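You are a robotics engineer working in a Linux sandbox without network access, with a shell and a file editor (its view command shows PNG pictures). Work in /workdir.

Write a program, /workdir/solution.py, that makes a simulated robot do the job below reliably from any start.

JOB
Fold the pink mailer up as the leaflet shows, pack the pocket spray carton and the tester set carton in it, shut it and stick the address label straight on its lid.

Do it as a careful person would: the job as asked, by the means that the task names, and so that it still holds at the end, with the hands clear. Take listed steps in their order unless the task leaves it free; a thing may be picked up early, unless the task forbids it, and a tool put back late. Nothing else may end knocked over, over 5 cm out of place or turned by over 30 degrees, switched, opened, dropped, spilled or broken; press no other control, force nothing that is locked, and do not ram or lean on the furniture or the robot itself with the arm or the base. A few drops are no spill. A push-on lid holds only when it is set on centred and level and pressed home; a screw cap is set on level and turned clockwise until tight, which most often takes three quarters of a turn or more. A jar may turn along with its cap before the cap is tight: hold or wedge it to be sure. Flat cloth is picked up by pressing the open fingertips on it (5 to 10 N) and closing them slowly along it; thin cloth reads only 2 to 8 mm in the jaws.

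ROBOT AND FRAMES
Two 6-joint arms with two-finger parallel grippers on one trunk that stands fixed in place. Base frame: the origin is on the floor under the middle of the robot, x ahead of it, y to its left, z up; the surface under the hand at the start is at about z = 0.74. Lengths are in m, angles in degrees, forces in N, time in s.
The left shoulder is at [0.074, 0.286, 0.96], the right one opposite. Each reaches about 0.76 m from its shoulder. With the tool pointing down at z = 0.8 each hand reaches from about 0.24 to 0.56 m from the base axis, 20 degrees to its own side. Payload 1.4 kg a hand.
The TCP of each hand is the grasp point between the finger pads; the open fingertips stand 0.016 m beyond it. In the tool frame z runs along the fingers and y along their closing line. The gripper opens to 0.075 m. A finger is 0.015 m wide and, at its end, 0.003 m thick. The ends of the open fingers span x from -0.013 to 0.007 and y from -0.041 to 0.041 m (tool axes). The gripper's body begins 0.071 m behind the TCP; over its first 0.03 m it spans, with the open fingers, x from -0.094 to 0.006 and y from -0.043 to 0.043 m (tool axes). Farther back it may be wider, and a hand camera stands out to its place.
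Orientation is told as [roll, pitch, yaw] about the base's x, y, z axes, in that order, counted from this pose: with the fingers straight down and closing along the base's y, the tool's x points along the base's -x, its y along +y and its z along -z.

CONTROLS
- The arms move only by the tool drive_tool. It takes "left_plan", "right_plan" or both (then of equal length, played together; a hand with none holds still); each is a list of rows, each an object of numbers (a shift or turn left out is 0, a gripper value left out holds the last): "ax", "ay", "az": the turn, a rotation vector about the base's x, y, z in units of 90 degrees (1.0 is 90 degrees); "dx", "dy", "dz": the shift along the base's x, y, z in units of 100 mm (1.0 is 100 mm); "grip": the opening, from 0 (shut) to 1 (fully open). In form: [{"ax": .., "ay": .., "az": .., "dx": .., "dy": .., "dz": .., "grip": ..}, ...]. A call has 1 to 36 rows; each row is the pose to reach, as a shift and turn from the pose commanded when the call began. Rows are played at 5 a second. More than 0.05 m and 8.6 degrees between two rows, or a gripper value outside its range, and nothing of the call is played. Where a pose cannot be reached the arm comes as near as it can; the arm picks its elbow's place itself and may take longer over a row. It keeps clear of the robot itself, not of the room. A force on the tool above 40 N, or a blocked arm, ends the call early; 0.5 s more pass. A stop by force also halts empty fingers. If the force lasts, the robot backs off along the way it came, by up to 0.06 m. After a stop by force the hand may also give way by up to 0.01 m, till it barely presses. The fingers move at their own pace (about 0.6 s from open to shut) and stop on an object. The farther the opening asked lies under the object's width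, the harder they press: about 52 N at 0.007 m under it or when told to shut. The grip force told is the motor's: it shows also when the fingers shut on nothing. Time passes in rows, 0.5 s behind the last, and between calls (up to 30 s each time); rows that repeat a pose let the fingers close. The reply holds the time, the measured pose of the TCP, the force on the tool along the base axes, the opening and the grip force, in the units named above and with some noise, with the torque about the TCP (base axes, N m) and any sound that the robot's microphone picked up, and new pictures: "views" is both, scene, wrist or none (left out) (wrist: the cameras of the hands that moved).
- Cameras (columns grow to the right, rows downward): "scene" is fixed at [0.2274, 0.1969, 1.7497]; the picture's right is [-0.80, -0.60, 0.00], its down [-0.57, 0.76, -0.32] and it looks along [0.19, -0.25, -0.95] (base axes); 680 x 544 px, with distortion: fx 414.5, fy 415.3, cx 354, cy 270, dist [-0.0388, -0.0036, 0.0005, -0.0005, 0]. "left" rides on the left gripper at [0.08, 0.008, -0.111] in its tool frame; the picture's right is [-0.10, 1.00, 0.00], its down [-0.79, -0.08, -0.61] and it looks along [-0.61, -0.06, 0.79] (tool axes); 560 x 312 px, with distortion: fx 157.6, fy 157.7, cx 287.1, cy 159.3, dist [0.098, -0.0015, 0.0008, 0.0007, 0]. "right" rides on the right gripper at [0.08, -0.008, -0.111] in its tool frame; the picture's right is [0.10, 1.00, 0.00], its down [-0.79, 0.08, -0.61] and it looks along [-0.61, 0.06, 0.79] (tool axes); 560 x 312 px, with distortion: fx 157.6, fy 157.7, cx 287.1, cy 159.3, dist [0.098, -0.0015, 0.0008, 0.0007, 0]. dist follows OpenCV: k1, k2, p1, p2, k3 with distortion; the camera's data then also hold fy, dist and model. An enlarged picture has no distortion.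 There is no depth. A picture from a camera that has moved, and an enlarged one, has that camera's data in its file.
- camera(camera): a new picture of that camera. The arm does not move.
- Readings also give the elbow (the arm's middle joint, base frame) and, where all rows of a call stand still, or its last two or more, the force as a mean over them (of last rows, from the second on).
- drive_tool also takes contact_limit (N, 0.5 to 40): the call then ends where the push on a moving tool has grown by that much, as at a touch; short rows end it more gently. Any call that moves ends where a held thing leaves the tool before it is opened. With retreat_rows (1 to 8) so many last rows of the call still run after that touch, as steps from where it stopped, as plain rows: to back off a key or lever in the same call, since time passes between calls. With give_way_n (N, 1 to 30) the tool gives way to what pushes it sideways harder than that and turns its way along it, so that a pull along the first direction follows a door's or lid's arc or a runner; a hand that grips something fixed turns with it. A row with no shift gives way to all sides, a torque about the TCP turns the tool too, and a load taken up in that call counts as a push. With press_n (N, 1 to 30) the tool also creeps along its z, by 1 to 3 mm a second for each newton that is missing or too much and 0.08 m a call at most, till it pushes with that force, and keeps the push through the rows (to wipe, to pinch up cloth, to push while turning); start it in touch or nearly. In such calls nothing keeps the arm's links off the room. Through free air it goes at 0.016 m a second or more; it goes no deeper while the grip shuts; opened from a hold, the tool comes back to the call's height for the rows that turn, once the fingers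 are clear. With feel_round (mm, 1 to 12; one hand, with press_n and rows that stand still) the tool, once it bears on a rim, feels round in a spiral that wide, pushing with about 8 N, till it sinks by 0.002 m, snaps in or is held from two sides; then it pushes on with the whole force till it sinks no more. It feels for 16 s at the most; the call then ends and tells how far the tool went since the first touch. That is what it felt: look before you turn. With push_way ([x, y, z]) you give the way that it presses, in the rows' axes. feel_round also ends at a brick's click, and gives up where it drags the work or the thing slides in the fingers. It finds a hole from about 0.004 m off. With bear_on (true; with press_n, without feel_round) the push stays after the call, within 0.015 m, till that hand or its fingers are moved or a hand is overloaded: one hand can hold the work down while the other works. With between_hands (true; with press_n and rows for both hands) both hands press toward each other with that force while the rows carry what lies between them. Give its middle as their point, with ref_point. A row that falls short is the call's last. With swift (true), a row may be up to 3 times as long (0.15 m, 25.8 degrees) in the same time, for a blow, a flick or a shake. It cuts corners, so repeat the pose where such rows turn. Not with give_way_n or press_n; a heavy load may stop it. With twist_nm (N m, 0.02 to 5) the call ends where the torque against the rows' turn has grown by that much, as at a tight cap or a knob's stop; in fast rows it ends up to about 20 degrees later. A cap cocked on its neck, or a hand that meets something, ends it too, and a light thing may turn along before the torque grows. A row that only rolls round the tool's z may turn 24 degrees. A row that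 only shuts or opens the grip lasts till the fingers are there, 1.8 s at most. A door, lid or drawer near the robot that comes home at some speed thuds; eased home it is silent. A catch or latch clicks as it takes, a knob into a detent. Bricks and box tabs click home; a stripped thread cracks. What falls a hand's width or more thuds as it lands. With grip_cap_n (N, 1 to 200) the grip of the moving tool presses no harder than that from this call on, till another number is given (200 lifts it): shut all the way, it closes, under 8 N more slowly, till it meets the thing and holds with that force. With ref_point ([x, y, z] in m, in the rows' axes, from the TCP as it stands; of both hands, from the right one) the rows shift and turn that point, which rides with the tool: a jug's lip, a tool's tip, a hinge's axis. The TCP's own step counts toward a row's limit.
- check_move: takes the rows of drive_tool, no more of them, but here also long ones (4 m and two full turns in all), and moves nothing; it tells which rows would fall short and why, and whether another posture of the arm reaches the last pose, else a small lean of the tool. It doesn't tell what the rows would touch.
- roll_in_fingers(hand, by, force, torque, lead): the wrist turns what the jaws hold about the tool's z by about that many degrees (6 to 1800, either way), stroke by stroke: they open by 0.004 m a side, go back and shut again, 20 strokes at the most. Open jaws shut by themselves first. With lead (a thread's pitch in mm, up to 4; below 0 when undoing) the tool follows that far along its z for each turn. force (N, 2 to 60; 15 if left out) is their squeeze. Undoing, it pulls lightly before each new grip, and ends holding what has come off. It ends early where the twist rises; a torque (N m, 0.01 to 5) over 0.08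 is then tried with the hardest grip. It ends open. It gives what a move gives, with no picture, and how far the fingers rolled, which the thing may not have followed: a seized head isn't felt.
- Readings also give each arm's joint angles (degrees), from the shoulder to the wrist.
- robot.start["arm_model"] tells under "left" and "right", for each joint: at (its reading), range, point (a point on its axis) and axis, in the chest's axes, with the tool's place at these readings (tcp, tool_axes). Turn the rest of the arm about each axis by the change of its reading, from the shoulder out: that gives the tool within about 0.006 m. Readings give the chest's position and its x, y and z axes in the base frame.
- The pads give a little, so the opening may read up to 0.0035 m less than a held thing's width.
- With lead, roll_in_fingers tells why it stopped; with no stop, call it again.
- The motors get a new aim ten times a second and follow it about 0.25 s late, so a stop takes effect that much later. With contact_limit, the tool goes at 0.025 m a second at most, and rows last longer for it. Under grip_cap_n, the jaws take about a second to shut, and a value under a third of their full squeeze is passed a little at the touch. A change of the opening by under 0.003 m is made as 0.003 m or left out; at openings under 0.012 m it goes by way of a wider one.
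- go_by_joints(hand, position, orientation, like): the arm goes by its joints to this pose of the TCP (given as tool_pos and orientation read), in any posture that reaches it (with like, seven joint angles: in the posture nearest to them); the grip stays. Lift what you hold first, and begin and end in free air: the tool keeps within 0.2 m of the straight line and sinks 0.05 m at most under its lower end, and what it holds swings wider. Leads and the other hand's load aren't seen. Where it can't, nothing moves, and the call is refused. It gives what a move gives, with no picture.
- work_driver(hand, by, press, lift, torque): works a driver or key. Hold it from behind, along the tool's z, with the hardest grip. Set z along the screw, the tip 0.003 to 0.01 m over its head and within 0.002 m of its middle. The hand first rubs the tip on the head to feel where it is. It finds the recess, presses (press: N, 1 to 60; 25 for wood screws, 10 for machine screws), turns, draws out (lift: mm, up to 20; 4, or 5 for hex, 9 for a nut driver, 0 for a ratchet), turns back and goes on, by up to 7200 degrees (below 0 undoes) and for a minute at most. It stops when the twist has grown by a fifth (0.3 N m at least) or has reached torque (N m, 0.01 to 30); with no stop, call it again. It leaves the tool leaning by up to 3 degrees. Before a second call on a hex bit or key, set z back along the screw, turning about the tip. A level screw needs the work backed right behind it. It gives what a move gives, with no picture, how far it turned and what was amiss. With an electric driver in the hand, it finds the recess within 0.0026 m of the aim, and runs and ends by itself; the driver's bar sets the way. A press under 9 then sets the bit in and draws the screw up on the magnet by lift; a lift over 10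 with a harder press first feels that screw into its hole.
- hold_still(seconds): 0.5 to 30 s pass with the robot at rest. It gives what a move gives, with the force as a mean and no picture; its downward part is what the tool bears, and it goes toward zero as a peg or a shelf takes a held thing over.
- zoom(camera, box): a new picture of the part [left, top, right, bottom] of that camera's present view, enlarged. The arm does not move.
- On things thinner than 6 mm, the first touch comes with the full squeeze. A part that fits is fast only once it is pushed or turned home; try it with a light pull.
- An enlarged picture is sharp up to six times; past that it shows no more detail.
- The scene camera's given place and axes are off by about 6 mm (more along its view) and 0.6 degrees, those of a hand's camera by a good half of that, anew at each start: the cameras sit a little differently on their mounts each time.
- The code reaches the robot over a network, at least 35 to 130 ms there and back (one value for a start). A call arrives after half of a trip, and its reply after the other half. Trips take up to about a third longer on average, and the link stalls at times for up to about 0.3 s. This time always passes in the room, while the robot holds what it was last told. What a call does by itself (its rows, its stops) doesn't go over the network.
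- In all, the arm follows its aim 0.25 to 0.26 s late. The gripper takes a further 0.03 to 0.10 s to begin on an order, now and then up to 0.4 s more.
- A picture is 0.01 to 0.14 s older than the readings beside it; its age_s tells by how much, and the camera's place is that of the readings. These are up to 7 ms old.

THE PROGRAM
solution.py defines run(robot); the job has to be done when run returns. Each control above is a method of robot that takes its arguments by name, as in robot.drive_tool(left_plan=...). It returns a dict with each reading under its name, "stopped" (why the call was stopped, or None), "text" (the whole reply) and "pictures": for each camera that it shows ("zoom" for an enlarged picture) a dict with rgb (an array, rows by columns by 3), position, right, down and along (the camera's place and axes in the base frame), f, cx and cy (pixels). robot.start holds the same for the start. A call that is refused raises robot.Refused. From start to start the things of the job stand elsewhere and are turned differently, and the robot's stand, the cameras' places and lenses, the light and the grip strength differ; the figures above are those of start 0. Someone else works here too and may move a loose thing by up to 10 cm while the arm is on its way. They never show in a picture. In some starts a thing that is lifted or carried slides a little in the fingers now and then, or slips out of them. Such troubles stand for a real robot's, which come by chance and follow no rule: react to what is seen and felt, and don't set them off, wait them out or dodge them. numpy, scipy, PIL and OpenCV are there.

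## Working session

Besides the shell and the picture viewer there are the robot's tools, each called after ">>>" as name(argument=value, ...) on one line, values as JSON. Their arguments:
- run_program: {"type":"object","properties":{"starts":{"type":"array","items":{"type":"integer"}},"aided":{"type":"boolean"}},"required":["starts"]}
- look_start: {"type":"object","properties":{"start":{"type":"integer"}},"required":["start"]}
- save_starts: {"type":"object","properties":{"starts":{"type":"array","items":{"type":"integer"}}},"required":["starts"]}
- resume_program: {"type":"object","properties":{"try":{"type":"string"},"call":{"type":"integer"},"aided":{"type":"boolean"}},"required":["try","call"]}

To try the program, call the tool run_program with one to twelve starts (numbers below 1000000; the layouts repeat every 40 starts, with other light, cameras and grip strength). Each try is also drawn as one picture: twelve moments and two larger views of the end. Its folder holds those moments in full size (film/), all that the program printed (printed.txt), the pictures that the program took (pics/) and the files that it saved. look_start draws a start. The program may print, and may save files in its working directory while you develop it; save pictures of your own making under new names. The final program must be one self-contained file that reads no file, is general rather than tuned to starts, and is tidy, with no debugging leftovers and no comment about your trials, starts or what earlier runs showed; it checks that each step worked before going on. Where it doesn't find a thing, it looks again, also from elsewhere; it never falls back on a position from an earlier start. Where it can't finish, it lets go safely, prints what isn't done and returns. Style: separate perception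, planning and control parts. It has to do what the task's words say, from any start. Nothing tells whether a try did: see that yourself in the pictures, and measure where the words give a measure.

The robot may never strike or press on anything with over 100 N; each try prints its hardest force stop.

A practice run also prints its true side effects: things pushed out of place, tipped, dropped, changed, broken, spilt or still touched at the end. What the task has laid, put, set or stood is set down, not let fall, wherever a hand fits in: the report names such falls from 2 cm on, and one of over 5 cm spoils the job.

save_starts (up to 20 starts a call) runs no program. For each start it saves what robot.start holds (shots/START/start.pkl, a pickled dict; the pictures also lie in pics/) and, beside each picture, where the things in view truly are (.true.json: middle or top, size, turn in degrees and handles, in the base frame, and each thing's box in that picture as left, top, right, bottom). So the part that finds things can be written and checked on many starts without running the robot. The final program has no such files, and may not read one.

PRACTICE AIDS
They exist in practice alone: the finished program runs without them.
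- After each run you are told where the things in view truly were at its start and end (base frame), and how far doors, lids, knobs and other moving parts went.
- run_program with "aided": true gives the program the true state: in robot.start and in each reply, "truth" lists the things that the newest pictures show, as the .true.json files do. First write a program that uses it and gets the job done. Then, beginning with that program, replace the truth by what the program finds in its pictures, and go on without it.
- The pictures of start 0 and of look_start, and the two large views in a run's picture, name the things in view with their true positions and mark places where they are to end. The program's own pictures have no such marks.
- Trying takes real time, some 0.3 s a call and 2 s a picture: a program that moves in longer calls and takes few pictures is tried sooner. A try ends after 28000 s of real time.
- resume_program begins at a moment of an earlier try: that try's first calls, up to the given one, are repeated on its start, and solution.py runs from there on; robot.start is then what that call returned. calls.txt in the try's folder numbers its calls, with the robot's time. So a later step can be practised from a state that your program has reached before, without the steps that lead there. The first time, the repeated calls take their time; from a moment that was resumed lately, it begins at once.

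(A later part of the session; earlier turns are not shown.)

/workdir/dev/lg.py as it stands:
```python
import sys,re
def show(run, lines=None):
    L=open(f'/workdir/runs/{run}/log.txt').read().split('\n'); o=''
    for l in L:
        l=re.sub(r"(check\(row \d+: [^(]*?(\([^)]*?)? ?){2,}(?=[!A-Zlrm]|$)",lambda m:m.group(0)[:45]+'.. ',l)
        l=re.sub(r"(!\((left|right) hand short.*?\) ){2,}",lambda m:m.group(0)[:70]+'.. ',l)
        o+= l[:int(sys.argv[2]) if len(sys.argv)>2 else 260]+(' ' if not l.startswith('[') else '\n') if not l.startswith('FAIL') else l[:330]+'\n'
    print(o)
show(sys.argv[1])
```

>>> run_program(starts=[1,6,14,16,17,18,19,53], aided=true)

```text
start 1: the program ran to its end; ended at 607 s after 288 calls; force stops 0; side effects: none; picture: runs/134_start1/film.png
truly, at the start (base frame, m): pink mailer middle [0.49, -0.077, 0.741], turned -66.0 degrees; pocket spray carton middle [0.435, 0.255, 0.749], turned 137.0 degrees; pink mailer inside top [0.493, -0.076, 0.742], turned -66.0 degrees; tester set carton middle [0.613, 0.194, 0.748], turned -76.0 degrees; address label middle [0.49, -0.405, 0.815], turned -56.0 degrees; pink mailer front wall middle [0.417, -0.11, 0.741], turned to 0.0 degrees (shut 90.0, open 0.0); pink mailer right front ear middle [0.462, -0.207, 0.741], turned to -0.0 degrees (shut 90.0, open 0.0); pink mailer left front ear middle [0.374, -0.013, 0.741], turned to -0.0 degrees (shut 90.0, open 0.0); pink mailer right outer wall middle [0.538, -0.183, 0.741], turned to -0.0 degrees (shut 90.0, open 0.0); pink mailer right wall top middle [0.551, -0.213, 0.741], turned to -0.0 degrees (shut 90.0, open 0.0); pink mailer right inner wall middle [0.564, -0.241, 0.741], turned to -0.0 degrees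 (shut 90.0, open 0.0); label feeder middle [0.526, -0.381, 0.777], turned -56.0 degrees; pink mailer left outer wall middle [0.442, 0.029, 0.741], turned to -0.0 degrees (shut 90.0, open 0.0); pink mailer right back ear middle [0.606, -0.142, 0.741], turned to 0.0 degrees (shut 90.0, open 0.0); pink mailer back wall middle [0.563, -0.044, 0.741], turned to -0.0 degrees (shut 90.0, open 0.0); pink mailer left wall top middle [0.429, 0.058, 0.741], turned to -0.0 degrees (shut 90.0, open 0.0)
truly, at the end (base frame, m): pink mailer middle [0.385, -0.086, 0.741], turned -5.0 degrees; pocket spray carton middle [0.454, 0.282, 0.749], turned -180.0 degrees; tester set carton middle [0.613, 0.194, 0.748], turned -76.0 degrees; address label middle [0.49, -0.405, 0.815], turned -56.0 degrees; label feeder middle [0.526, -0.381, 0.777], turned -56.0 degrees; pink mailer left front ear middle [0.274, -0.131, 0.769], turned to -0.8 degrees (shut 90.0, open 0.0); pink mailer front wall middle [0.38, -0.14, 0.77], turned to 84.7 degrees (shut 90.0, open 0.0); pink mailer right front ear middle [0.487, -0.149, 0.769], turned to -0.8 degrees (shut 90.0, open 0.0)
truly, parts that move: pink mailer front wall turns from 90 (shut) to 0 (open) degrees: 0 at the start, 0 to 142.1 on the way, 84.7 at the end; pink mailer right front ear turns from 90 (shut) to 0 (open) degrees: -0 at the start, -12.3 to 0.9 on the way, -0.8 at the end; pink mailer left front ear turns from 90 (shut) to 0 (open) degrees: -0 at the start, -12.3 to 0.8 on the way, -0.8 at the end; pink mailer right outer wall turns from 90 (shut) to 0 (open) degrees: -0 at the start, -0 to 1.1 on the way, 0 at the end; pink mailer right wall top turns from 90 (shut) to 0 (open) degrees: -0 at the start, -0 to -0 on the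 way, -0 at the end; pink mailer right inner wall turns from 90 (shut) to 0 (open) degrees: -0 at the start, -0 to -0 on the way, -0 at the end; pink mailer left outer wall turns from 90 (shut) to 0 (open) degrees: -0 at the start, -0.6 to -0 on the way, -0.6 at the end; pink mailer right back ear turns from 90 (shut) to 0 (open) degrees: 0 at the start, -3.2 to 0.8 on the way, -1.2 at the end
FAIL bring l front: a hand was stopped on its way l<2,0,-0> !(left hand short: row 1 (row 1: BOdy; sh) 
FAIL bring l front: a hand was stopped on its way CLEAR@223(a hand was stopped on its way) !(left hand short: row 12 (row 12: the arm can't take that pose from thi) l<2,-0,-0> !(left hand short: row 1 (row 1: BOdy; sh) 
FAIL bring l front: a hand was stopped on its way CLEAR@249(a hand was stopped on its way) !(left hand short: row 11 (row 11: the arm can't take that pose from thi) l<2,-0,-0> !(left hand short: row 1 (row 1: BOdy; sh) 
GAVE UP in step 6: a hand was stopped on its way
END t=607 B71 be+-1 be--1 F85 fe+-1 fe--1 i+-0 i--0 L6 o+0 o--1 t+-0 t--0 T-0 sp(37,373,-175)z9 te(203,299,-71)z8 la(132,-309,-51)z75

start 6: the program ran to its end; ended at 1150 s after 583 calls; force stops 0; side effects: none; picture: runs/134_start6/film.png
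truly, at the start (base frame, m): pink mailer middle [0.34, 0.003, 0.741], turned -76.0 degrees; pocket spray carton middle [0.274, 0.252, 0.749], turned 51.0 degrees; pink mailer inside top [0.344, 0.004, 0.743], turned -76.0 degrees; tester set carton middle [0.448, 0.224, 0.748], turned 4.0 degrees; address label middle [0.449, -0.347, 0.815], turned -73.0 degrees; pink mailer left wall top middle [0.305, 0.147, 0.741], turned to 0.0 degrees (shut 90.0, open 0.0); pink mailer left inner wall middle [0.297, 0.177, 0.741], turned to 0.0 degrees (shut 90.0, open 0.0); pink mailer left outer wall middle [0.312, 0.116, 0.741], turned to -0.0 degrees (shut 90.0, open 0.0); pink mailer left front ear middle [0.238, 0.087, 0.741], turned to -0.0 degrees (shut 90.0, open 0.0); pink mailer left back ear middle [0.391, 0.125, 0.741], turned to 0.0 degrees (shut 90.0, open 0.0); pink mailer right front ear middle [0.289, -0.12, 0.741], turned to 0.0 degrees (shut 90.0, open 0.0); pink mailer front wall middle [0.263, -0.017, 0.741], turned to 0.0 degrees (shut 90.0, open 0.0); pink mailer left lid wing middle [0.472, 0.137, 0.741], turned to 0.0 degrees (shut 90.0, open 0.0); pink mailer right outer wall middle [0.368, -0.111, 0.741], turned to 0.0 degrees (shut 90.0, open 0.0); pink mailer back wall middle [0.419, 0.022, 0.741], turned to -0.0 degrees (shut 90.0, open 0.0); pink mailer right wall top middle [0.376, -0.142, 0.741], turned to -0.0 degrees (shut 90.0, open 0.0)
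truly, at the end (base frame, m): pink mailer middle [0.473, -0.012, 0.741], turned -101.0 degrees; pocket spray carton middle [0.496, -0.017, 0.751], turned -101.0 degrees; pink mailer inside top [0.477, -0.013, 0.742], turned -101.0 degrees; tester set carton middle [0.499, -0.016, 0.769], turned -101.0 degrees; address label middle [0.449, -0.347, 0.815], turned -73.0 degrees; label feeder middle [0.49, -0.335, 0.777], turned -73.0 degrees
truly, parts that move: pink mailer left wall top turns from 90 (shut) to 0 (open) degrees: 0 at the start, 0 to 83.3 on the way, 83.1 at the end; pink mailer left inner wall turns from 90 (shut) to 0 (open) degrees: 0 at the start, 0 to 109.6 on the way, 96.1 at the end; pink mailer left outer wall turns from 90 (shut) to 0 (open) degrees: -0 at the start, -0 to 89.9 on the way, 89.6 at the end; pink mailer left front ear turns from 90 (shut) to 0 (open) degrees: -0 at the start, -14.3 to 137.5 on the way, 89.4 at the end; pink mailer left back ear turns from 90 (shut) to 0 (open) degrees: 0 at the start, -4.8 to 145.3 on the way, 89.5 at the end; pink mailer right front ear turns from 90 (shut) to 0 (open) degrees: 0 at the start, -14.3 to 143.5 on the way, 89.4 at the end; pink mailer front wall turns from 90 (shut) to 0 (open) degrees: 0 at the start, 0 to 143.1 on the way, 90.7 at the end; pink mailer left lid wing turns from 90 (shut) to 0 (open) degrees: 0 at the start, 0 to 170.7 on the way, 101.1 at the end
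FAIL fold_tuck l: the tuck flap does not stay bent m<-2,1,1 w-111/101 T25/11> B=91 L=21 T=11
FAIL shut_lid l: the lid does not stay shut l<-1,-1,-0 w-113/101 T17/4> m<-2,-0,0 L40/55 w-90/101 w+90/99 T90/2> L=55 T=2
FAIL shut_lid l: the lid does not stay shut CLEAR@534(the lid does not stay shut) l<-3,-2,1 T55/2> m<-2,-0,0 L40/52 w-90/101 w+90/99 T90/-24> F=91 i+=94 L=52 t+=85 T=-24
FAIL shut_lid l: the lid does not stay shut CLEAR@555(the lid does not stay shut) l<-2,-2,-0 L43/52 T55/-24> m<-2,-1,1 L30/49 w-90/101 w+90/99 T90/-24> L=49
GAVE UP in step 20: the lid does not stay shut
END t=1150 i+95 i-96 L49 t+84 t-83 T-24 sp(1,24,-0)z11 te(-1,26,-0)z29 la(333,40,28)z75

start 14: the program ran to its end; ended at 638 s after 307 calls; force stops 0; side effects: none; picture: runs/134_start14/film.png
truly, at the start (base frame, m): pink mailer middle [0.334, 0.058, 0.741], turned -158.0 degrees; pocket spray carton middle [0.261, 0.303, 0.749], turned -180.0 degrees; pink mailer inside top [0.336, 0.055, 0.742], turned -158.0 degrees; tester set carton middle [0.401, 0.308, 0.748], turned 153.0 degrees; address label middle [0.448, -0.277, 0.815], turned -82.0 degrees; pink mailer right back ear middle [0.265, -0.054, 0.741], turned to 0.0 degrees (shut 90.0, open 0.0); pink mailer right lid wing middle [0.302, -0.127, 0.741], turned to 0.0 degrees (shut 90.0, open 0.0); pink mailer back wall middle [0.364, -0.016, 0.741], turned to -0.0 degrees (shut 90.0, open 0.0); pink mailer left front ear middle [0.404, 0.171, 0.741], turned to -0.0 degrees (shut 90.0, open 0.0); pink mailer lid middle [0.393, -0.09, 0.741], turned to -0.0 degrees (shut 90.0, open 0.0); pink mailer front wall middle [0.304, 0.133, 0.741], turned to 0.0 degrees (shut 90.0, open 0.0); pink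 mailer right outer wall middle [0.226, 0.015, 0.741], turned to -0.0 degrees (shut 90.0, open 0.0); pink mailer tuck flap middle [0.422, -0.16, 0.741], turned to -0.0 degrees (shut 90.0, open 0.0); pink mailer right wall top middle [0.196, 0.003, 0.741], turned to -0.0 degrees (shut 90.0, open 0.0); pink mailer left outer wall middle [0.442, 0.102, 0.741], turned to -0.0 degrees (shut 90.0, open 0.0); pink mailer left wall top middle [0.472, 0.114, 0.741], turned to -0.0 degrees (shut 90.0, open 0.0)
truly, at the end (base frame, m): pink mailer middle [0.359, 0.027, 0.741], turned 6.0 degrees; pocket spray carton middle [0.521, 0.303, 0.749], turned -90.0 degrees; pink mailer inside top [0.359, 0.031, 0.743], turned 6.0 degrees; tester set carton middle [0.27, 0.326, 0.748], turned 180.0 degrees; address label middle [0.448, -0.277, 0.815], turned -82.0 degrees; pink mailer tuck flap middle [0.334, 0.261, 0.741], turned to 0.4 degrees (shut 90.0, open 0.0); pink mailer lid middle [0.342, 0.186, 0.741], turned to 0.0 degrees (shut 90.0, open 0.0); pink mailer left lid wing middle [0.244, 0.176, 0.741], turned to 0.3 degrees (shut 90.0, open 0.0); label feeder middle [0.491, -0.271, 0.777], turned -82.0 degrees; pink mailer right lid wing middle [0.44, 0.197, 0.741], turned to 0.3 degrees (shut 90.0, open 0.0); pink mailer back wall middle [0.351, 0.107, 0.741], turned to -0.0 degrees (shut 90.0, open 0.0); pink mailer left back ear middle [0.245, 0.094, 0.741], turned to 0.2 degrees (shut 90.0, open 0.0)
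truly, parts that move: pink mailer right back ear turns from 90 (shut) to 0 (open) degrees: 0 at the start, 0 to 0.4 on the way, 0.3 at the end; pink mailer right lid wing turns from 90 (shut) to 0 (open) degrees: 0 at the start, 0 to 0.3 on the way, 0.3 at the end; pink mailer back wall turns from 90 (shut) to 0 (open) degrees: -0 at the start, -0.2 to 0.1 on the way, -0 at the end; pink mailer left front ear turns from 90 (shut) to 0 (open) degrees: -0 at the start, -0 to 0.2 on the way, 0.2 at the end; pink mailer lid turns from 90 (shut) to 0 (open) degrees: -0 at the start, -0.1 to 0.1 on the way, 0 at the end; pink mailer front wall turns from 90 (shut) to 0 (open) degrees: 0 at the start, 0 to 0.3 on the way, 0 at the end; pink mailer right outer wall turns from 90 (shut) to 0 (open) degrees: -0 at the start, -0 to 0.1 on the way, 0 at the end; pink mailer tuck flap turns from 90 (shut) to 0 (open) degrees: -0 at the start, -0 to 0.6 on the way, 0.4 at the end
FAIL lay_out_blank: a hand was stopped on its way !!STOP@78(stopped in row 2 (right hand): the arm was blocked (hand on something ) 
FAIL lay_out_blank: the blank does not follow the hands CLEAR@78(a hand was stopped on its way) 
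FAIL lay_out_blank: the blank does not follow the hands CLEAR@190(the blank does not follow the hands) 
GAVE UP in step 2: the blank does not follow the hands
END t=637 B-0 be+0 be-0 F0 fe+0 fe-0 i+-0 i--0 L0 o+0 o-0 t+1 t--0 T0 sp(190,258,-96)z9 te(-57,307,174)z8 la(57,-312,-88)z75

start 16: the program ran to its end; ended at 1132 s after 579 calls; force stops 0; side effects: none; picture: runs/134_start16/film.png
truly, at the start (base frame, m): pink mailer middle [0.407, -0.042, 0.741], turned -108.0 degrees; pocket spray carton middle [0.441, 0.219, 0.749], turned 39.0 degrees; pink mailer inside top [0.411, -0.043, 0.742], turned -108.0 degrees; tester set carton middle [0.56, 0.308, 0.748], turned -55.0 degrees; address label middle [0.454, -0.326, 0.815], turned -105.0 degrees; pink mailer right front ear middle [0.299, -0.119, 0.741], turned to -0.0 degrees (shut 90.0, open 0.0); pink mailer front wall middle [0.331, -0.017, 0.741], turned to 0.0 degrees (shut 90.0, open 0.0); pink mailer right outer wall middle [0.371, -0.152, 0.741], turned to -0.0 degrees (shut 90.0, open 0.0); pink mailer right wall top middle [0.362, -0.183, 0.741], turned to -0.0 degrees (shut 90.0, open 0.0); pink mailer right inner wall middle [0.352, -0.213, 0.741], turned to -0.0 degrees (shut 90.0, open 0.0); pink mailer right back ear middle [0.45, -0.167, 0.741], turned to 0.0 degrees (shut 90.0, open 0.0); pink mailer back wall middle [0.484, -0.066, 0.741], turned to -0.0 degrees (shut 90.0, open 0.0); pink mailer left front ear middle [0.365, 0.084, 0.741], turned to -0.0 degrees (shut 90.0, open 0.0); pink mailer left outer wall middle [0.443, 0.069, 0.741], turned to -0.0 degrees (shut 90.0, open 0.0); pink mailer right lid wing middle [0.529, -0.185, 0.741], turned to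 0.0 degrees (shut 90.0, open 0.0); pink mailer left wall top middle [0.453, 0.1, 0.741], turned to -0.0 degrees (shut 90.0, open 0.0)
truly, at the end (base frame, m): pink mailer middle [0.532, -0.077, 0.741], turned -79.0 degrees; pocket spray carton middle [0.518, -0.082, 0.751], turned -76.0 degrees; pink mailer inside top [0.535, -0.077, 0.742], turned -79.0 degrees; tester set carton middle [0.512, -0.083, 0.769], turned -76.0 degrees; address label middle [0.549, -0.091, 0.825], turned -79.0 degrees; label feeder middle [0.495, -0.337, 0.777], turned -105.0 degrees
truly, parts that move: pink mailer right front ear turns from 90 (shut) to 0 (open) degrees: -0 at the start, -17.1 to 142.3 on the way, 89.4 at the end; pink mailer front wall turns from 90 (shut) to 0 (open) degrees: 0 at the start, 0 to 143.8 on the way, 90.6 at the end; pink mailer right outer wall turns from 90 (shut) to 0 (open) degrees: -0 at the start, -0.1 to 90.1 on the way, 89.6 at the end; pink mailer right wall top turns from 90 (shut) to 0 (open) degrees: -0 at the start, -0 to 94.1 on the way, 92.9 at the end; pink mailer right inner wall turns from 90 (shut) to 0 (open) degrees: -0 at the start, -0 to 106.5 on the way, 86.3 at the end; pink mailer right back ear turns from 90 (shut) to 0 (open) degrees: 0 at the start, -6.4 to 151.5 on the way, 89.4 at the end; pink mailer back wall turns from 90 (shut) to 0 (open) degrees: -0 at the start, -0.1 to 139.2 on the way, 91.3 at the end; pink mailer left front ear turns from 90 (shut) to 0 (open) degrees: -0 at the start, -17.1 to 140.7 on the way, 89.5 at the end
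FAIL shut_lid l: the lid does not stay shut l<-2,-2,0 w-110/102> m<-4,-1,-0 L55/54 w-90/102 T90/24> F=91 L=54 T=24
FAIL shut_lid l: the lid does not stay shut CLEAR@504(the lid does not stay shut) l<-4,-2,-1 T60/24> m<-4,-4,1 L54/53 w-90/102 T111/24> 
FAIL lay_label: a hand was stopped on its way !(right hand short: row 26 (row 26: the arm can't take that pose from th) L=88
GAVE UP in step 22: a hand was stopped on its way
END t=1132 i-95 t-85 T-7 sp(2,-15,3)z11 te(2,-21,3)z29 la(17,14,-0)z85

start 17: the program ran to its end; ended at 688 s after 350 calls; force stops 0; side effects: none; picture: runs/134_start17/film.png
truly, at the start (base frame, m): pink mailer middle [0.33, -0.009, 0.741], turned -153.0 degrees; pocket spray carton middle [0.281, 0.172, 0.749], turned 77.0 degrees; pink mailer inside top [0.332, -0.013, 0.742], turned -153.0 degrees; tester set carton middle [0.472, 0.195, 0.748], turned 159.0 degrees; address label middle [0.412, -0.329, 0.815], turned -128.0 degrees; pink mailer right back ear middle [0.271, -0.128, 0.741], turned to 0.0 degrees (shut 90.0, open 0.0); pink mailer right lid wing middle [0.315, -0.197, 0.741], turned to 0.0 degrees (shut 90.0, open 0.0); pink mailer back wall middle [0.367, -0.081, 0.741], turned to -0.0 degrees (shut 90.0, open 0.0); pink mailer lid middle [0.403, -0.151, 0.741], turned to -0.0 degrees (shut 90.0, open 0.0); pink mailer right outer wall middle [0.226, -0.062, 0.741], turned to -0.0 degrees (shut 90.0, open 0.0); pink mailer front wall middle [0.294, 0.062, 0.741], turned to 0.0 degrees (shut 90.0, open 0.0); pink mailer left front ear middle [0.389, 0.11, 0.741], turned to -0.0 degrees (shut 90.0, open 0.0); pink mailer right wall top middle [0.198, -0.076, 0.741], turned to -0.0 degrees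 (shut 90.0, open 0.0); pink mailer right inner wall middle [0.17, -0.091, 0.741], turned to -0.0 degrees (shut 90.0, open 0.0); pink mailer tuck flap middle [0.437, -0.219, 0.741], turned to -0.0 degrees (shut 90.0, open 0.0); pink mailer right front ear middle [0.2, 0.013, 0.741], turned to -0.0 degrees (shut 90.0, open 0.0)
truly, at the end (base frame, m): pink mailer middle [0.337, 0.028, 0.792], turned -60.0 degrees; pocket spray carton middle [0.59, 0.244, 0.749], turned 149.0 degrees; pink mailer inside top [0.338, 0.03, 0.788], turned -60.0 degrees; tester set carton middle [0.462, 0.264, 0.748], turned 179.0 degrees; address label middle [0.412, -0.329, 0.815], turned -128.0 degrees; label feeder middle [0.446, -0.356, 0.777], turned -128.0 degrees; pink mailer left inner wall middle [0.247, 0.184, 0.792], turned to -0.0 degrees (shut 90.0, open 0.0); pink mailer left front ear middle [0.294, 0.127, 0.852], turned to -0.8 degrees (shut 90.0, open 0.0); pink mailer left wall top middle [0.262, 0.157, 0.792], turned to 0.1 degrees (shut 90.0, open 0.0); pink mailer left lid wing middle [0.392, 0.175, 0.743], turned to 0.7 degrees (shut 90.0, open 0.0); pink mailer left outer wall middle [0.278, 0.129, 0.792], turned to 0.6 degrees (shut 90.0, open 0.0); pink mailer left back ear middle [0.318, 0.141, 0.742], turned to -1.2 degrees (shut 90.0, open 0.0); pink mailer right inner wall middle [0.428, -0.126, 0.792], turned to -0.0 degrees (shut 90.0, open 0.0); pink mailer front wall middle [0.348, 0.035, 0.852], turned to 83.3 degrees (shut 90.0, open 0.0)
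truly, parts that move: pink mailer right back ear turns from 90 (shut) to 0 (open) degrees: 0 at the start, -16.6 to 0.8 on the way, -1.2 at the end; pink mailer right lid wing turns from 90 (shut) to 0 (open) degrees: 0 at the start, 0 to 0.9 on the way, 0.7 at the end; pink mailer back wall turns from 90 (shut) to 0 (open) degrees: -0 at the start, -0.2 to 143.7 on the way, 75.1 at the end; pink mailer lid turns from 90 (shut) to 0 (open) degrees: -0 at the start, -11.3 to 18.1 on the way, 0.7 at the end; pink mailer right outer wall turns from 90 (shut) to 0 (open) degrees: -0 at the start, -0 to 1 on the way, 0.6 at the end; pink mailer front wall turns from 90 (shut) to 0 (open) degrees: 0 at the start, 0 to 139.7 on the way, 83.3 at the end; pink mailer left front ear turns from 90 (shut) to 0 (open) degrees: -0 at the start, -7.3 to 0.5 on the way, -0.8 at the end; pink mailer right wall top turns from 90 (shut) to 0 (open) degrees: -0 at the start, -0.1 to -0 on the way, -0 at the end
FAIL fold_ears r: the fingers missed the card l<2,-7,-0> MOVED l<2,-1,1> r<-1,-2,0> m<-1,-2,0 fe+90/84 F83/91> l<2,-7,0> MOVED l<2,-5,0> be-=-1 fe+=84
FAIL fold_ears r: the mailer is not where it was CLEAR@288(the fingers missed the card) l<44,14,1> MOVED LOST be+=-1
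FAIL fold_ears r: the mailer is not where it was CLEAR@312(the mailer is not where it was) LOST 
FAIL fold_ears r: the mailer is not where it was CLEAR@327(the mailer is not where it was) LOST 
GAVE UP in step 7: the mailer is not where it was
END t=688 B75 be+-1 be--1 F83 fe+84 fe--1 i+-0 i--0 L1 o+1 o-1 t+-0 t-0 T1 sp(-61,327,-151)z9 te(-142,226,-121)z8 la(347,-114,-68)z75

start 18: the program ran to its end; ended at 461 s after 232 calls; force stops 0; side effects: none; picture: runs/134_start18/film.png
truly, at the start (base frame, m): pink mailer middle [0.431, 0.048, 0.741], turned -116.0 degrees; pocket spray carton middle [0.38, 0.272, 0.749], turned -138.0 degrees; pink mailer inside top [0.434, 0.047, 0.742], turned -116.0 degrees; tester set carton middle [0.62, 0.22, 0.748], turned 113.0 degrees; address label middle [0.298, -0.241, 0.815], turned -87.0 degrees; pink mailer right inner wall middle [0.351, -0.113, 0.741], turned to -0.0 degrees (shut 90.0, open 0.0); pink mailer right wall top middle [0.365, -0.085, 0.741], turned to -0.0 degrees (shut 90.0, open 0.0); pink mailer right outer wall middle [0.379, -0.056, 0.741], turned to -0.0 degrees (shut 90.0, open 0.0); label feeder middle [0.341, -0.239, 0.777], turned -87.0 degrees; pink mailer right front ear middle [0.313, -0.012, 0.741], turned to -0.0 degrees (shut 90.0, open 0.0); pink mailer left front ear middle [0.407, 0.179, 0.741], turned to -0.0 degrees (shut 90.0, open 0.0); pink mailer right back ear middle [0.454, -0.082, 0.741], turned to 0.0 degrees (shut 90.0, open 0.0); pink mailer front wall middle [0.359, 0.084, 0.741], turned to 0.0 degrees (shut 90.0, open 0.0); pink mailer left outer wall middle [0.482, 0.153, 0.741], turned to -0.0 degrees (shut 90.0, open 0.0); pink mailer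 left wall top middle [0.497, 0.182, 0.741], turned to -0.0 degrees (shut 90.0, open 0.0); pink mailer left inner wall middle [0.511, 0.21, 0.741], turned to -0.0 degrees (shut 90.0, open 0.0)
truly, at the end (base frame, m): pink mailer middle [0.49, -0.07, 0.741], turned -1.0 degrees; pocket spray carton middle [0.38, 0.272, 0.749], turned -138.0 degrees; pink mailer inside top [0.49, -0.066, 0.742], turned -1.0 degrees; tester set carton middle [0.62, 0.22, 0.748], turned 113.0 degrees; address label middle [0.298, -0.241, 0.815], turned -87.0 degrees; label feeder middle [0.341, -0.239, 0.777], turned -87.0 degrees; pink mailer left front ear middle [0.383, -0.148, 0.741], turned to 0.2 degrees (shut 90.0, open 0.0); pink mailer front wall middle [0.489, -0.15, 0.741], turned to 0.1 degrees (shut 90.0, open 0.0)
truly, parts that move: pink mailer right inner wall turns from 90 (shut) to 0 (open) degrees: -0 at the start, -0 to 0.3 on the way, 0.2 at the end; pink mailer right wall top turns from 90 (shut) to 0 (open) degrees: -0 at the start, -0.3 to 0.5 on the way, 0.2 at the end; pink mailer right outer wall turns from 90 (shut) to 0 (open) degrees: -0 at the start, -0.1 to 0.3 on the way, 0.3 at the end; pink mailer right front ear turns from 90 (shut) to 0 (open) degrees: -0 at the start, -0 to 0.1 on the way, 0.1 at the end; pink mailer left front ear turns from 90 (shut) to 0 (open) degrees: -0 at the start, -0 to 0.4 on the way, 0.2 at the end; pink mailer right back ear turns from 90 (shut) to 0 (open) degrees: 0 at the start, -3.7 to 0.2 on the way, -1.1 at the end; pink mailer front wall turns from 90 (shut) to 0 (open) degrees: 0 at the start, -0.3 to 1.3 on the way, 0.1 at the end; pink mailer left outer wall turns from 90 (shut) to 0 (open) degrees: -0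 at the start, -0 to 0.5 on the way, 0.3 at the end
FAIL raise_front_wall: the front wall does not stand l<1,1,-1> r<-1,-4,-1> m<0,-0,-1 fe--9/0 F-1/0> B=61
FAIL raise_front_wall: the front wall does not stand CLEAR@174(the front wall does not stand) l<1,1,-1> CLEAR@187(the fingers missed the card) m<-0,-1,-0 F-1/0> 
FAIL raise_front_wall: the front wall does not stand CLEAR@199(the front wall does not stand) l<0,1,-0> CLEAR@212(the fingers missed the card) m<0,0,0 F0/0> 
GAVE UP in step 5: the front wall does not stand
END t=460 B60 be+-1 be--1 F0 fe+0 fe-0 i+0 i--0 L4 o+0 o-0 t+0 t--0 T-0 sp(-116,340,-137)z9 te(125,292,114)z8 la(-189,-174,-86)z75

start 19: the program ran to its end; ended at 1237 s after 611 calls; force stops 1, the hardest at 40 N; side effects: none; picture: runs/134_start19/film.png
truly, at the start (base frame, m): pink mailer middle [0.458, 0.041, 0.741], turned -121.0 degrees; pocket spray carton middle [0.377, 0.347, 0.749], turned 168.0 degrees; pink mailer inside top [0.461, 0.039, 0.742], turned -121.0 degrees; tester set carton middle [0.584, 0.355, 0.748], turned -75.0 degrees; address label middle [0.38, -0.255, 0.815], turned -87.0 degrees; pink mailer right front ear middle [0.335, -0.01, 0.741], turned to -0.0 degrees (shut 90.0, open 0.0); pink mailer right inner wall middle [0.365, -0.113, 0.741], turned to -0.0 degrees (shut 90.0, open 0.0); pink mailer right wall top middle [0.381, -0.087, 0.741], turned to -0.0 degrees (shut 90.0, open 0.0); pink mailer right outer wall middle [0.398, -0.059, 0.741], turned to -0.0 degrees (shut 90.0, open 0.0); pink mailer front wall middle [0.389, 0.082, 0.741], turned to 0.0 degrees (shut 90.0, open 0.0); pink mailer right back ear middle [0.47, -0.091, 0.741], turned to 0.0 degrees (shut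 90.0, open 0.0); label feeder middle [0.423, -0.253, 0.777], turned -87.0 degrees; pink mailer left front ear middle [0.445, 0.173, 0.741], turned to -0.0 degrees (shut 90.0, open 0.0); pink mailer back wall middle [0.527, -0.001, 0.741], turned to -0.0 degrees (shut 90.0, open 0.0); pink mailer right lid wing middle [0.544, -0.126, 0.741], turned to 0.0 degrees (shut 90.0, open 0.0); pink mailer left outer wall middle [0.517, 0.141, 0.741], turned to -0.0 degrees (shut 90.0, open 0.0)
truly, at the end (base frame, m): pink mailer middle [0.628, -0.04, 0.792], turned -93.0 degrees; pocket spray carton middle [0.618, -0.038, 0.768], turned 86.0 degrees; pink mailer inside top [0.627, -0.039, 0.796], turned -93.0 degrees; tester set carton middle [0.6, -0.033, 0.766], turned 86.0 degrees; address label middle [0.595, -0.034, 0.845], turned -41.0 degrees; label feeder middle [0.423, -0.253, 0.777], turned -87.0 degrees
truly, parts that move: pink mailer right front ear turns from 90 (shut) to 0 (open) degrees: -0 at the start, -9.7 to 142.1 on the way, 89.5 at the end; pink mailer right inner wall turns from 90 (shut) to 0 (open) degrees: -0 at the start, -0 to 104.5 on the way, 95.1 at the end; pink mailer right wall top turns from 90 (shut) to 0 (open) degrees: -0 at the start, -0.3 to 85 on the way, 84.2 at the end; pink mailer right outer wall turns from 90 (shut) to 0 (open) degrees: -0 at the start, -0.1 to 89.8 on the way, 89.6 at the end; pink mailer front wall turns from 90 (shut) to 0 (open) degrees: 0 at the start, 0 to 140.9 on the way, 90.2 at the end; pink mailer right back ear turns from 90 (shut) to 0 (open) degrees: 0 at the start, -2.6 to 150.6 on the way, 89.5 at the end; pink mailer left front ear turns from 90 (shut) to 0 (open) degrees: -0 at the start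, -9.7 to 136.5 on the way, 89.5 at the end; pink mailer back wall turns from 90 (shut) to 0 (open) degrees: -0 at the start, -0.2 to 137 on the way, 91.3 at the end
FAIL lock_side_wall r: a side wall does not lock r<-2,3,-1> i+=98 t+=82
FAIL shut_lid l: the lid does not stay shut l<-6,-4,-0 w+111/99 T28/7> m<-4,-4,-0 L50/54 w-90/102 w+90/99 T90/15> L=54 T=15
FAIL shut_lid l: the lid does not stay shut CLEAR@525(the lid does not stay shut) l<-4,-5,-1 T49/15> m<-4,-5,-0 L56/54 w-90/102 w+91/99 T92/17> T=17
FAIL lay_label: a hand was stopped on its way MOVED r<3,-58,53 L90/47 w-90/102 w+90/99 T91/7> !(right hand short: row 28 (row 28: the arm can't take that pose from th) L=36
GAVE UP in step 22: a hand was stopped on its way
END t=1236 i+95 i-96 L38 t+84 t-84 T7 sp(-1,-10,179)z28 te(-6,-28,179)z26 la(-4,-33,52)z105

start 53: the program ran to its end; ended at 1096 s after 556 calls; force stops 0; side effects: none; picture: runs/134_start53/film.png
truly, at the start (base frame, m): pink mailer middle [0.424, -0.044, 0.741], turned 36.0 degrees; pocket spray carton middle [0.455, 0.36, 0.749], turned 97.0 degrees; pink mailer inside top [0.422, -0.041, 0.742], turned 36.0 degrees; tester set carton middle [0.633, 0.167, 0.748], turned 99.0 degrees; address label middle [0.468, -0.279, 0.815], turned -56.0 degrees; pink mailer right lid wing middle [0.409, 0.144, 0.741], turned to 0.0 degrees (shut 90.0, open 0.0); pink mailer tuck flap middle [0.285, 0.146, 0.741], turned to -0.0 degrees (shut 90.0, open 0.0); pink mailer lid middle [0.33, 0.085, 0.741], turned to -0.0 degrees (shut 90.0, open 0.0); pink mailer left wall top middle [0.304, -0.132, 0.741], turned to -0.0 degrees (shut 90.0, open 0.0); pink mailer right back ear middle [0.463, 0.083, 0.741], turned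 to 0.0 degrees (shut 90.0, open 0.0); pink mailer left outer wall middle [0.33, -0.113, 0.741], turned to -0.0 degrees (shut 90.0, open 0.0); pink mailer left inner wall middle [0.279, -0.15, 0.741], turned to -0.0 degrees (shut 90.0, open 0.0); pink mailer back wall middle [0.376, 0.021, 0.741], turned to -0.0 degrees (shut 90.0, open 0.0); pink mailer left front ear middle [0.385, -0.17, 0.741], turned to -0.0 degrees (shut 90.0, open 0.0); pink mailer left back ear middle [0.292, -0.043, 0.741], turned to 0.0 degrees (shut 90.0, open 0.0); pink mailer left lid wing middle [0.25, 0.027, 0.741], turned to 0.0 degrees (shut 90.0, open 0.0)
truly, at the end (base frame, m): pink mailer middle [0.541, 0.008, 0.741], turned -96.0 degrees; pink mailer inside top [0.545, 0.008, 0.742], turned -96.0 degrees; tester set carton middle [0.52, 0.008, 0.769], turned 84.0 degrees; address label middle [0.468, -0.279, 0.815], turned -56.0 degrees; label feeder middle [0.504, -0.255, 0.777], turned -56.0 degrees
truly, parts that move: pink mailer right lid wing turns from 90 (shut) to 0 (open) degrees: 0 at the start, 0 to 161.8 on the way, 95.6 at the end; pink mailer tuck flap turns from 90 (shut) to 0 (open) degrees: -0 at the start, -3.9 to 53.2 on the way, 26.5 at the end; pink mailer lid turns from 90 (shut) to 0 (open) degrees: -0 at the start, -3.3 to 88.3 on the way, 54.7 at the end; pink mailer left wall top turns from 90 (shut) to 0 (open) degrees: -0 at the start, -0.3 to 98.4 on the way, 84.8 at the end; pink mailer right back ear turns from 90 (shut) to 0 (open) degrees: 0 at the start, -6.3 to 145.1 on the way, 89.5 at the end; pink mailer left outer wall turns from 90 (shut) to 0 (open) degrees: -0 at the start, -0 to 90.4 on the way, 89.6 at the end; pink mailer left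 inner wall turns from 90 (shut) to 0 (open) degrees: -0 at the start, -0.3 to 111.4 on the way, 94.4 at the end; pink mailer back wall turns from 90 (shut) to 0 (open) degrees: -0 at the start, -0.1 to 139.1 on the way, 91.1 at the end
FAIL shut_lid l: the lid does not stay shut l<-0,-2,-1> m<-1,-1,-0 L53/53 w-89/102 T89/29> L=53
FAIL shut_lid l: the lid does not stay shut CLEAR@495(the lid does not stay shut) l<-0,-2,-1 T43/29> m<-0,-0,-0 L45/45 w-90/101 T111/28> L=45
FAIL shut_lid l: the lid does not stay shut CLEAR@516(the lid does not stay shut) l<1,0,-1 T55/28> !(left hand short: row 22 (row 22: the arm can't take that pose from thi) CLEAR@535(a hand was stopped on its way) m<1,-0,-1 L55/55> L=55 T=26
GAVE UP in step 20: the lid does not stay shut
END t=1096 i+96 i-94 L55 t+83 t-85 T26 sp(-1,-14,1)z11 te(2,-21,-180)z29 la(293,-43,40)z75
```

```bash
cd /workdir; for s in 6 16 19 53; do python dev/lg.py 134_start$s 170 | grep -v "^FAIL\|^GAVE" | grep "^raise\|^bring . tuck\|^fold_wing\|^fold_tuck"; echo; done; python dev/lg.py 122_start13 170 | grep "^bring . tuck\|^fold_wing\|^fold_tuck"; for s in 17 18 1; do python dev/lg.py 134_start$s 170 | grep "^raise\|^bring\|lay_out"; echo; done
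```

```text
raise_back_wall r<-3,-2,0> l<-0,0,-0> m<-1,-0,0 B84/80> B=80 L=5 [s4 176]
raise_front_wall l<1,-2,0> r<-2,-2,-0 B94/85> m<-3,-1,-1 B90/74 F84/85> B=74 F=85 [s5 216]
bring r tuck(360,-45,-90) r<3,-3,0> MOVED r<5,-2,-0> L=5 T=-3 [s16 449]
fold_wing l l<1,-1,0> m<-0,-1,0 w-95/102> w-=102 [s17 464]
fold_wing r l<-1,-2,0> r<3,-4,-0 w-114/102> m<4,-4,-0 w+105/99> L=3 w+=99 [s18 490]
fold_tuck l CLEAR@497(the tuck flap does not stay bent) l<-2,-1,0 w-112/101 w+112/99 T27/11> m<-2,-0,0 L12/24 w-112/101 T45/4> L=24 T=4 [s19 518]

raise_back_wall r<-5,-1,0> l<-1,-1,-0> m<-0,0,0 B84/81> B=81 L=4 [s4 150]
raise_front_wall l<0,-1,0> r<-5,-0,0> m<-0,-1,0 B85/74 F88/86> B=74 F=86 fe+=-6 fe-=-6 [s5 190]
bring r tuck(375,-15,-90) r<2,-5,1> MOVED r<3,-5,1> L=6 T=-4 [s16 440]
fold_wing l l<-1,-2,1> m<-1,-1,0 w-100/102> w-=102 [s17 455]
fold_wing r l<-3,-4,0> r<2,-4,0 w-114/102> m<2,-5,0 w+100/97> L=3 T=-2 w+=97 [s18 481]
fold_tuck l m<-3,-1,1 T30/22> B=91 L=11 T=22 [s19 488]

raise_back_wall r<-2,0,-0> l<-2,1,0> m<-2,1,-0 B84/80> B=80 L=6 [s4 131]
raise_front_wall l<1,-1,-0> r<-2,1,0> m<-0,1,-1 B89/72 F86/84> B=72 F=84 [s5 172]
bring r tuck(365,-18,-98) r<-1,-4,0> MOVED r<-0,-2,-0> T=-3 [s16 453]
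fold_wing l l<-1,-5,-0> m<-2,-4,-0 w-105/102> w-=102 [s17 468]
fold_wing r l<-2,-5,0> MOVED l<-3,-4,0> r<-1,-3,-0> m<-1,-0,-0 w+104/99> L=2 T=-2 w+=99 [s18 502]
fold_tuck l m<-4,-2,-0 T35/7> B=91 L=24 T=7 [s19 509]

raise_back_wall r<-2,-1,-0> l<-1,-0,-0> m<-1,0,0 B83/81> B=81 L=3 [s4 117]
raise_front_wall l<-2,2,-0> r<-1,-2,-1> m<-1,-1,-0 F88/85> B=73 F=85 [s5 157]
bring r tuck(345,-30,-82) r<3,-4,-1> MOVED r<5,-2,-1> L=5 T=-4 [s16 431]
fold_wing l l<-1,-2,0> m<1,-2,-0 w-110/102> w-=102 [s17 446]
fold_wing r l<-0,-1,-0> r<3,-4,0 w-114/102> m<5,-4,0 w+101/96> L=1 T=-1 w+=96 [s18 472]
fold_tuck l m<-0,-1,-1 T30/29> B=91 L=5 T=29 [s19 479]

bring r tuck(345,-30,-82) r<4,-3,-0> L=4 T=-2 [s16 419]
fold_wing l l<-1,-0,0> m<0,-1,-0 w-105/102> w-=102 [s17 433]
fold_wing r l<-1,-0,-0> r<5,-3,0> m<6,-2,0 w+95/95> L=0 T=-0 w+=95 [s18 458]
fold_tuck l m<-1,0,0 T35/38> B=91 L=2 T=38 [s19 464]
calibrate  put_aside spray la<4,-4,0> sp<-1,1,-0> te<2,1,1> la<4,-4,0> sp<0,4,-1> sp<8,-11,-0>  put_aside tester te<9,-7,0> te<8,-10,-0>  lay_out_blank(391,-32,13)  calibrate  [s3 154]
raise_back_wall r<-5,-0,0> l<-4,-3,0> m<0,-0,0 B84/84> B=84 be+=-4 be-=-4 [s4 185]
raise_front_wall l<1,-2,0> r<-4,1,1> m<0,-0,-0 F85/83> B=76 F=83 [s5 226]
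bring l front(345,90,-74) l<1,-2,0> B=74 [s6 240]

calibrate  lay_out_blank(485,-48,0) la<6,-7,0> sp<1,0,0> te<1,1,-0> la<6,-7,0>  calibrate  [s3 102]
raise_back_wall r<-2,-4,0> l<-1,1,-0> m<0,-0,-1 B84/80> B=80 L=5 [s4 133]

calibrate  put_aside spray la<1,-5,-0> sp<-1,-2,-1> te<0,1,0> la<1,-5,-0> sp<6,2,-1> MOVED sp<8,1,-1> sp<7,-5,0>  lay_out_blank(394,-84,-6)  calibrate  [s3 131]
raise_back_wall r<-2,-1,0> l<-0,0,0> m<-1,1,-1 B82/80> B=80 L=6 [s4 163]
raise_front_wall l<2,-2,-1> r<-3,-0,-0> m<-0,0,-0 F84/85> B=71 F=85 [s5 205]
```

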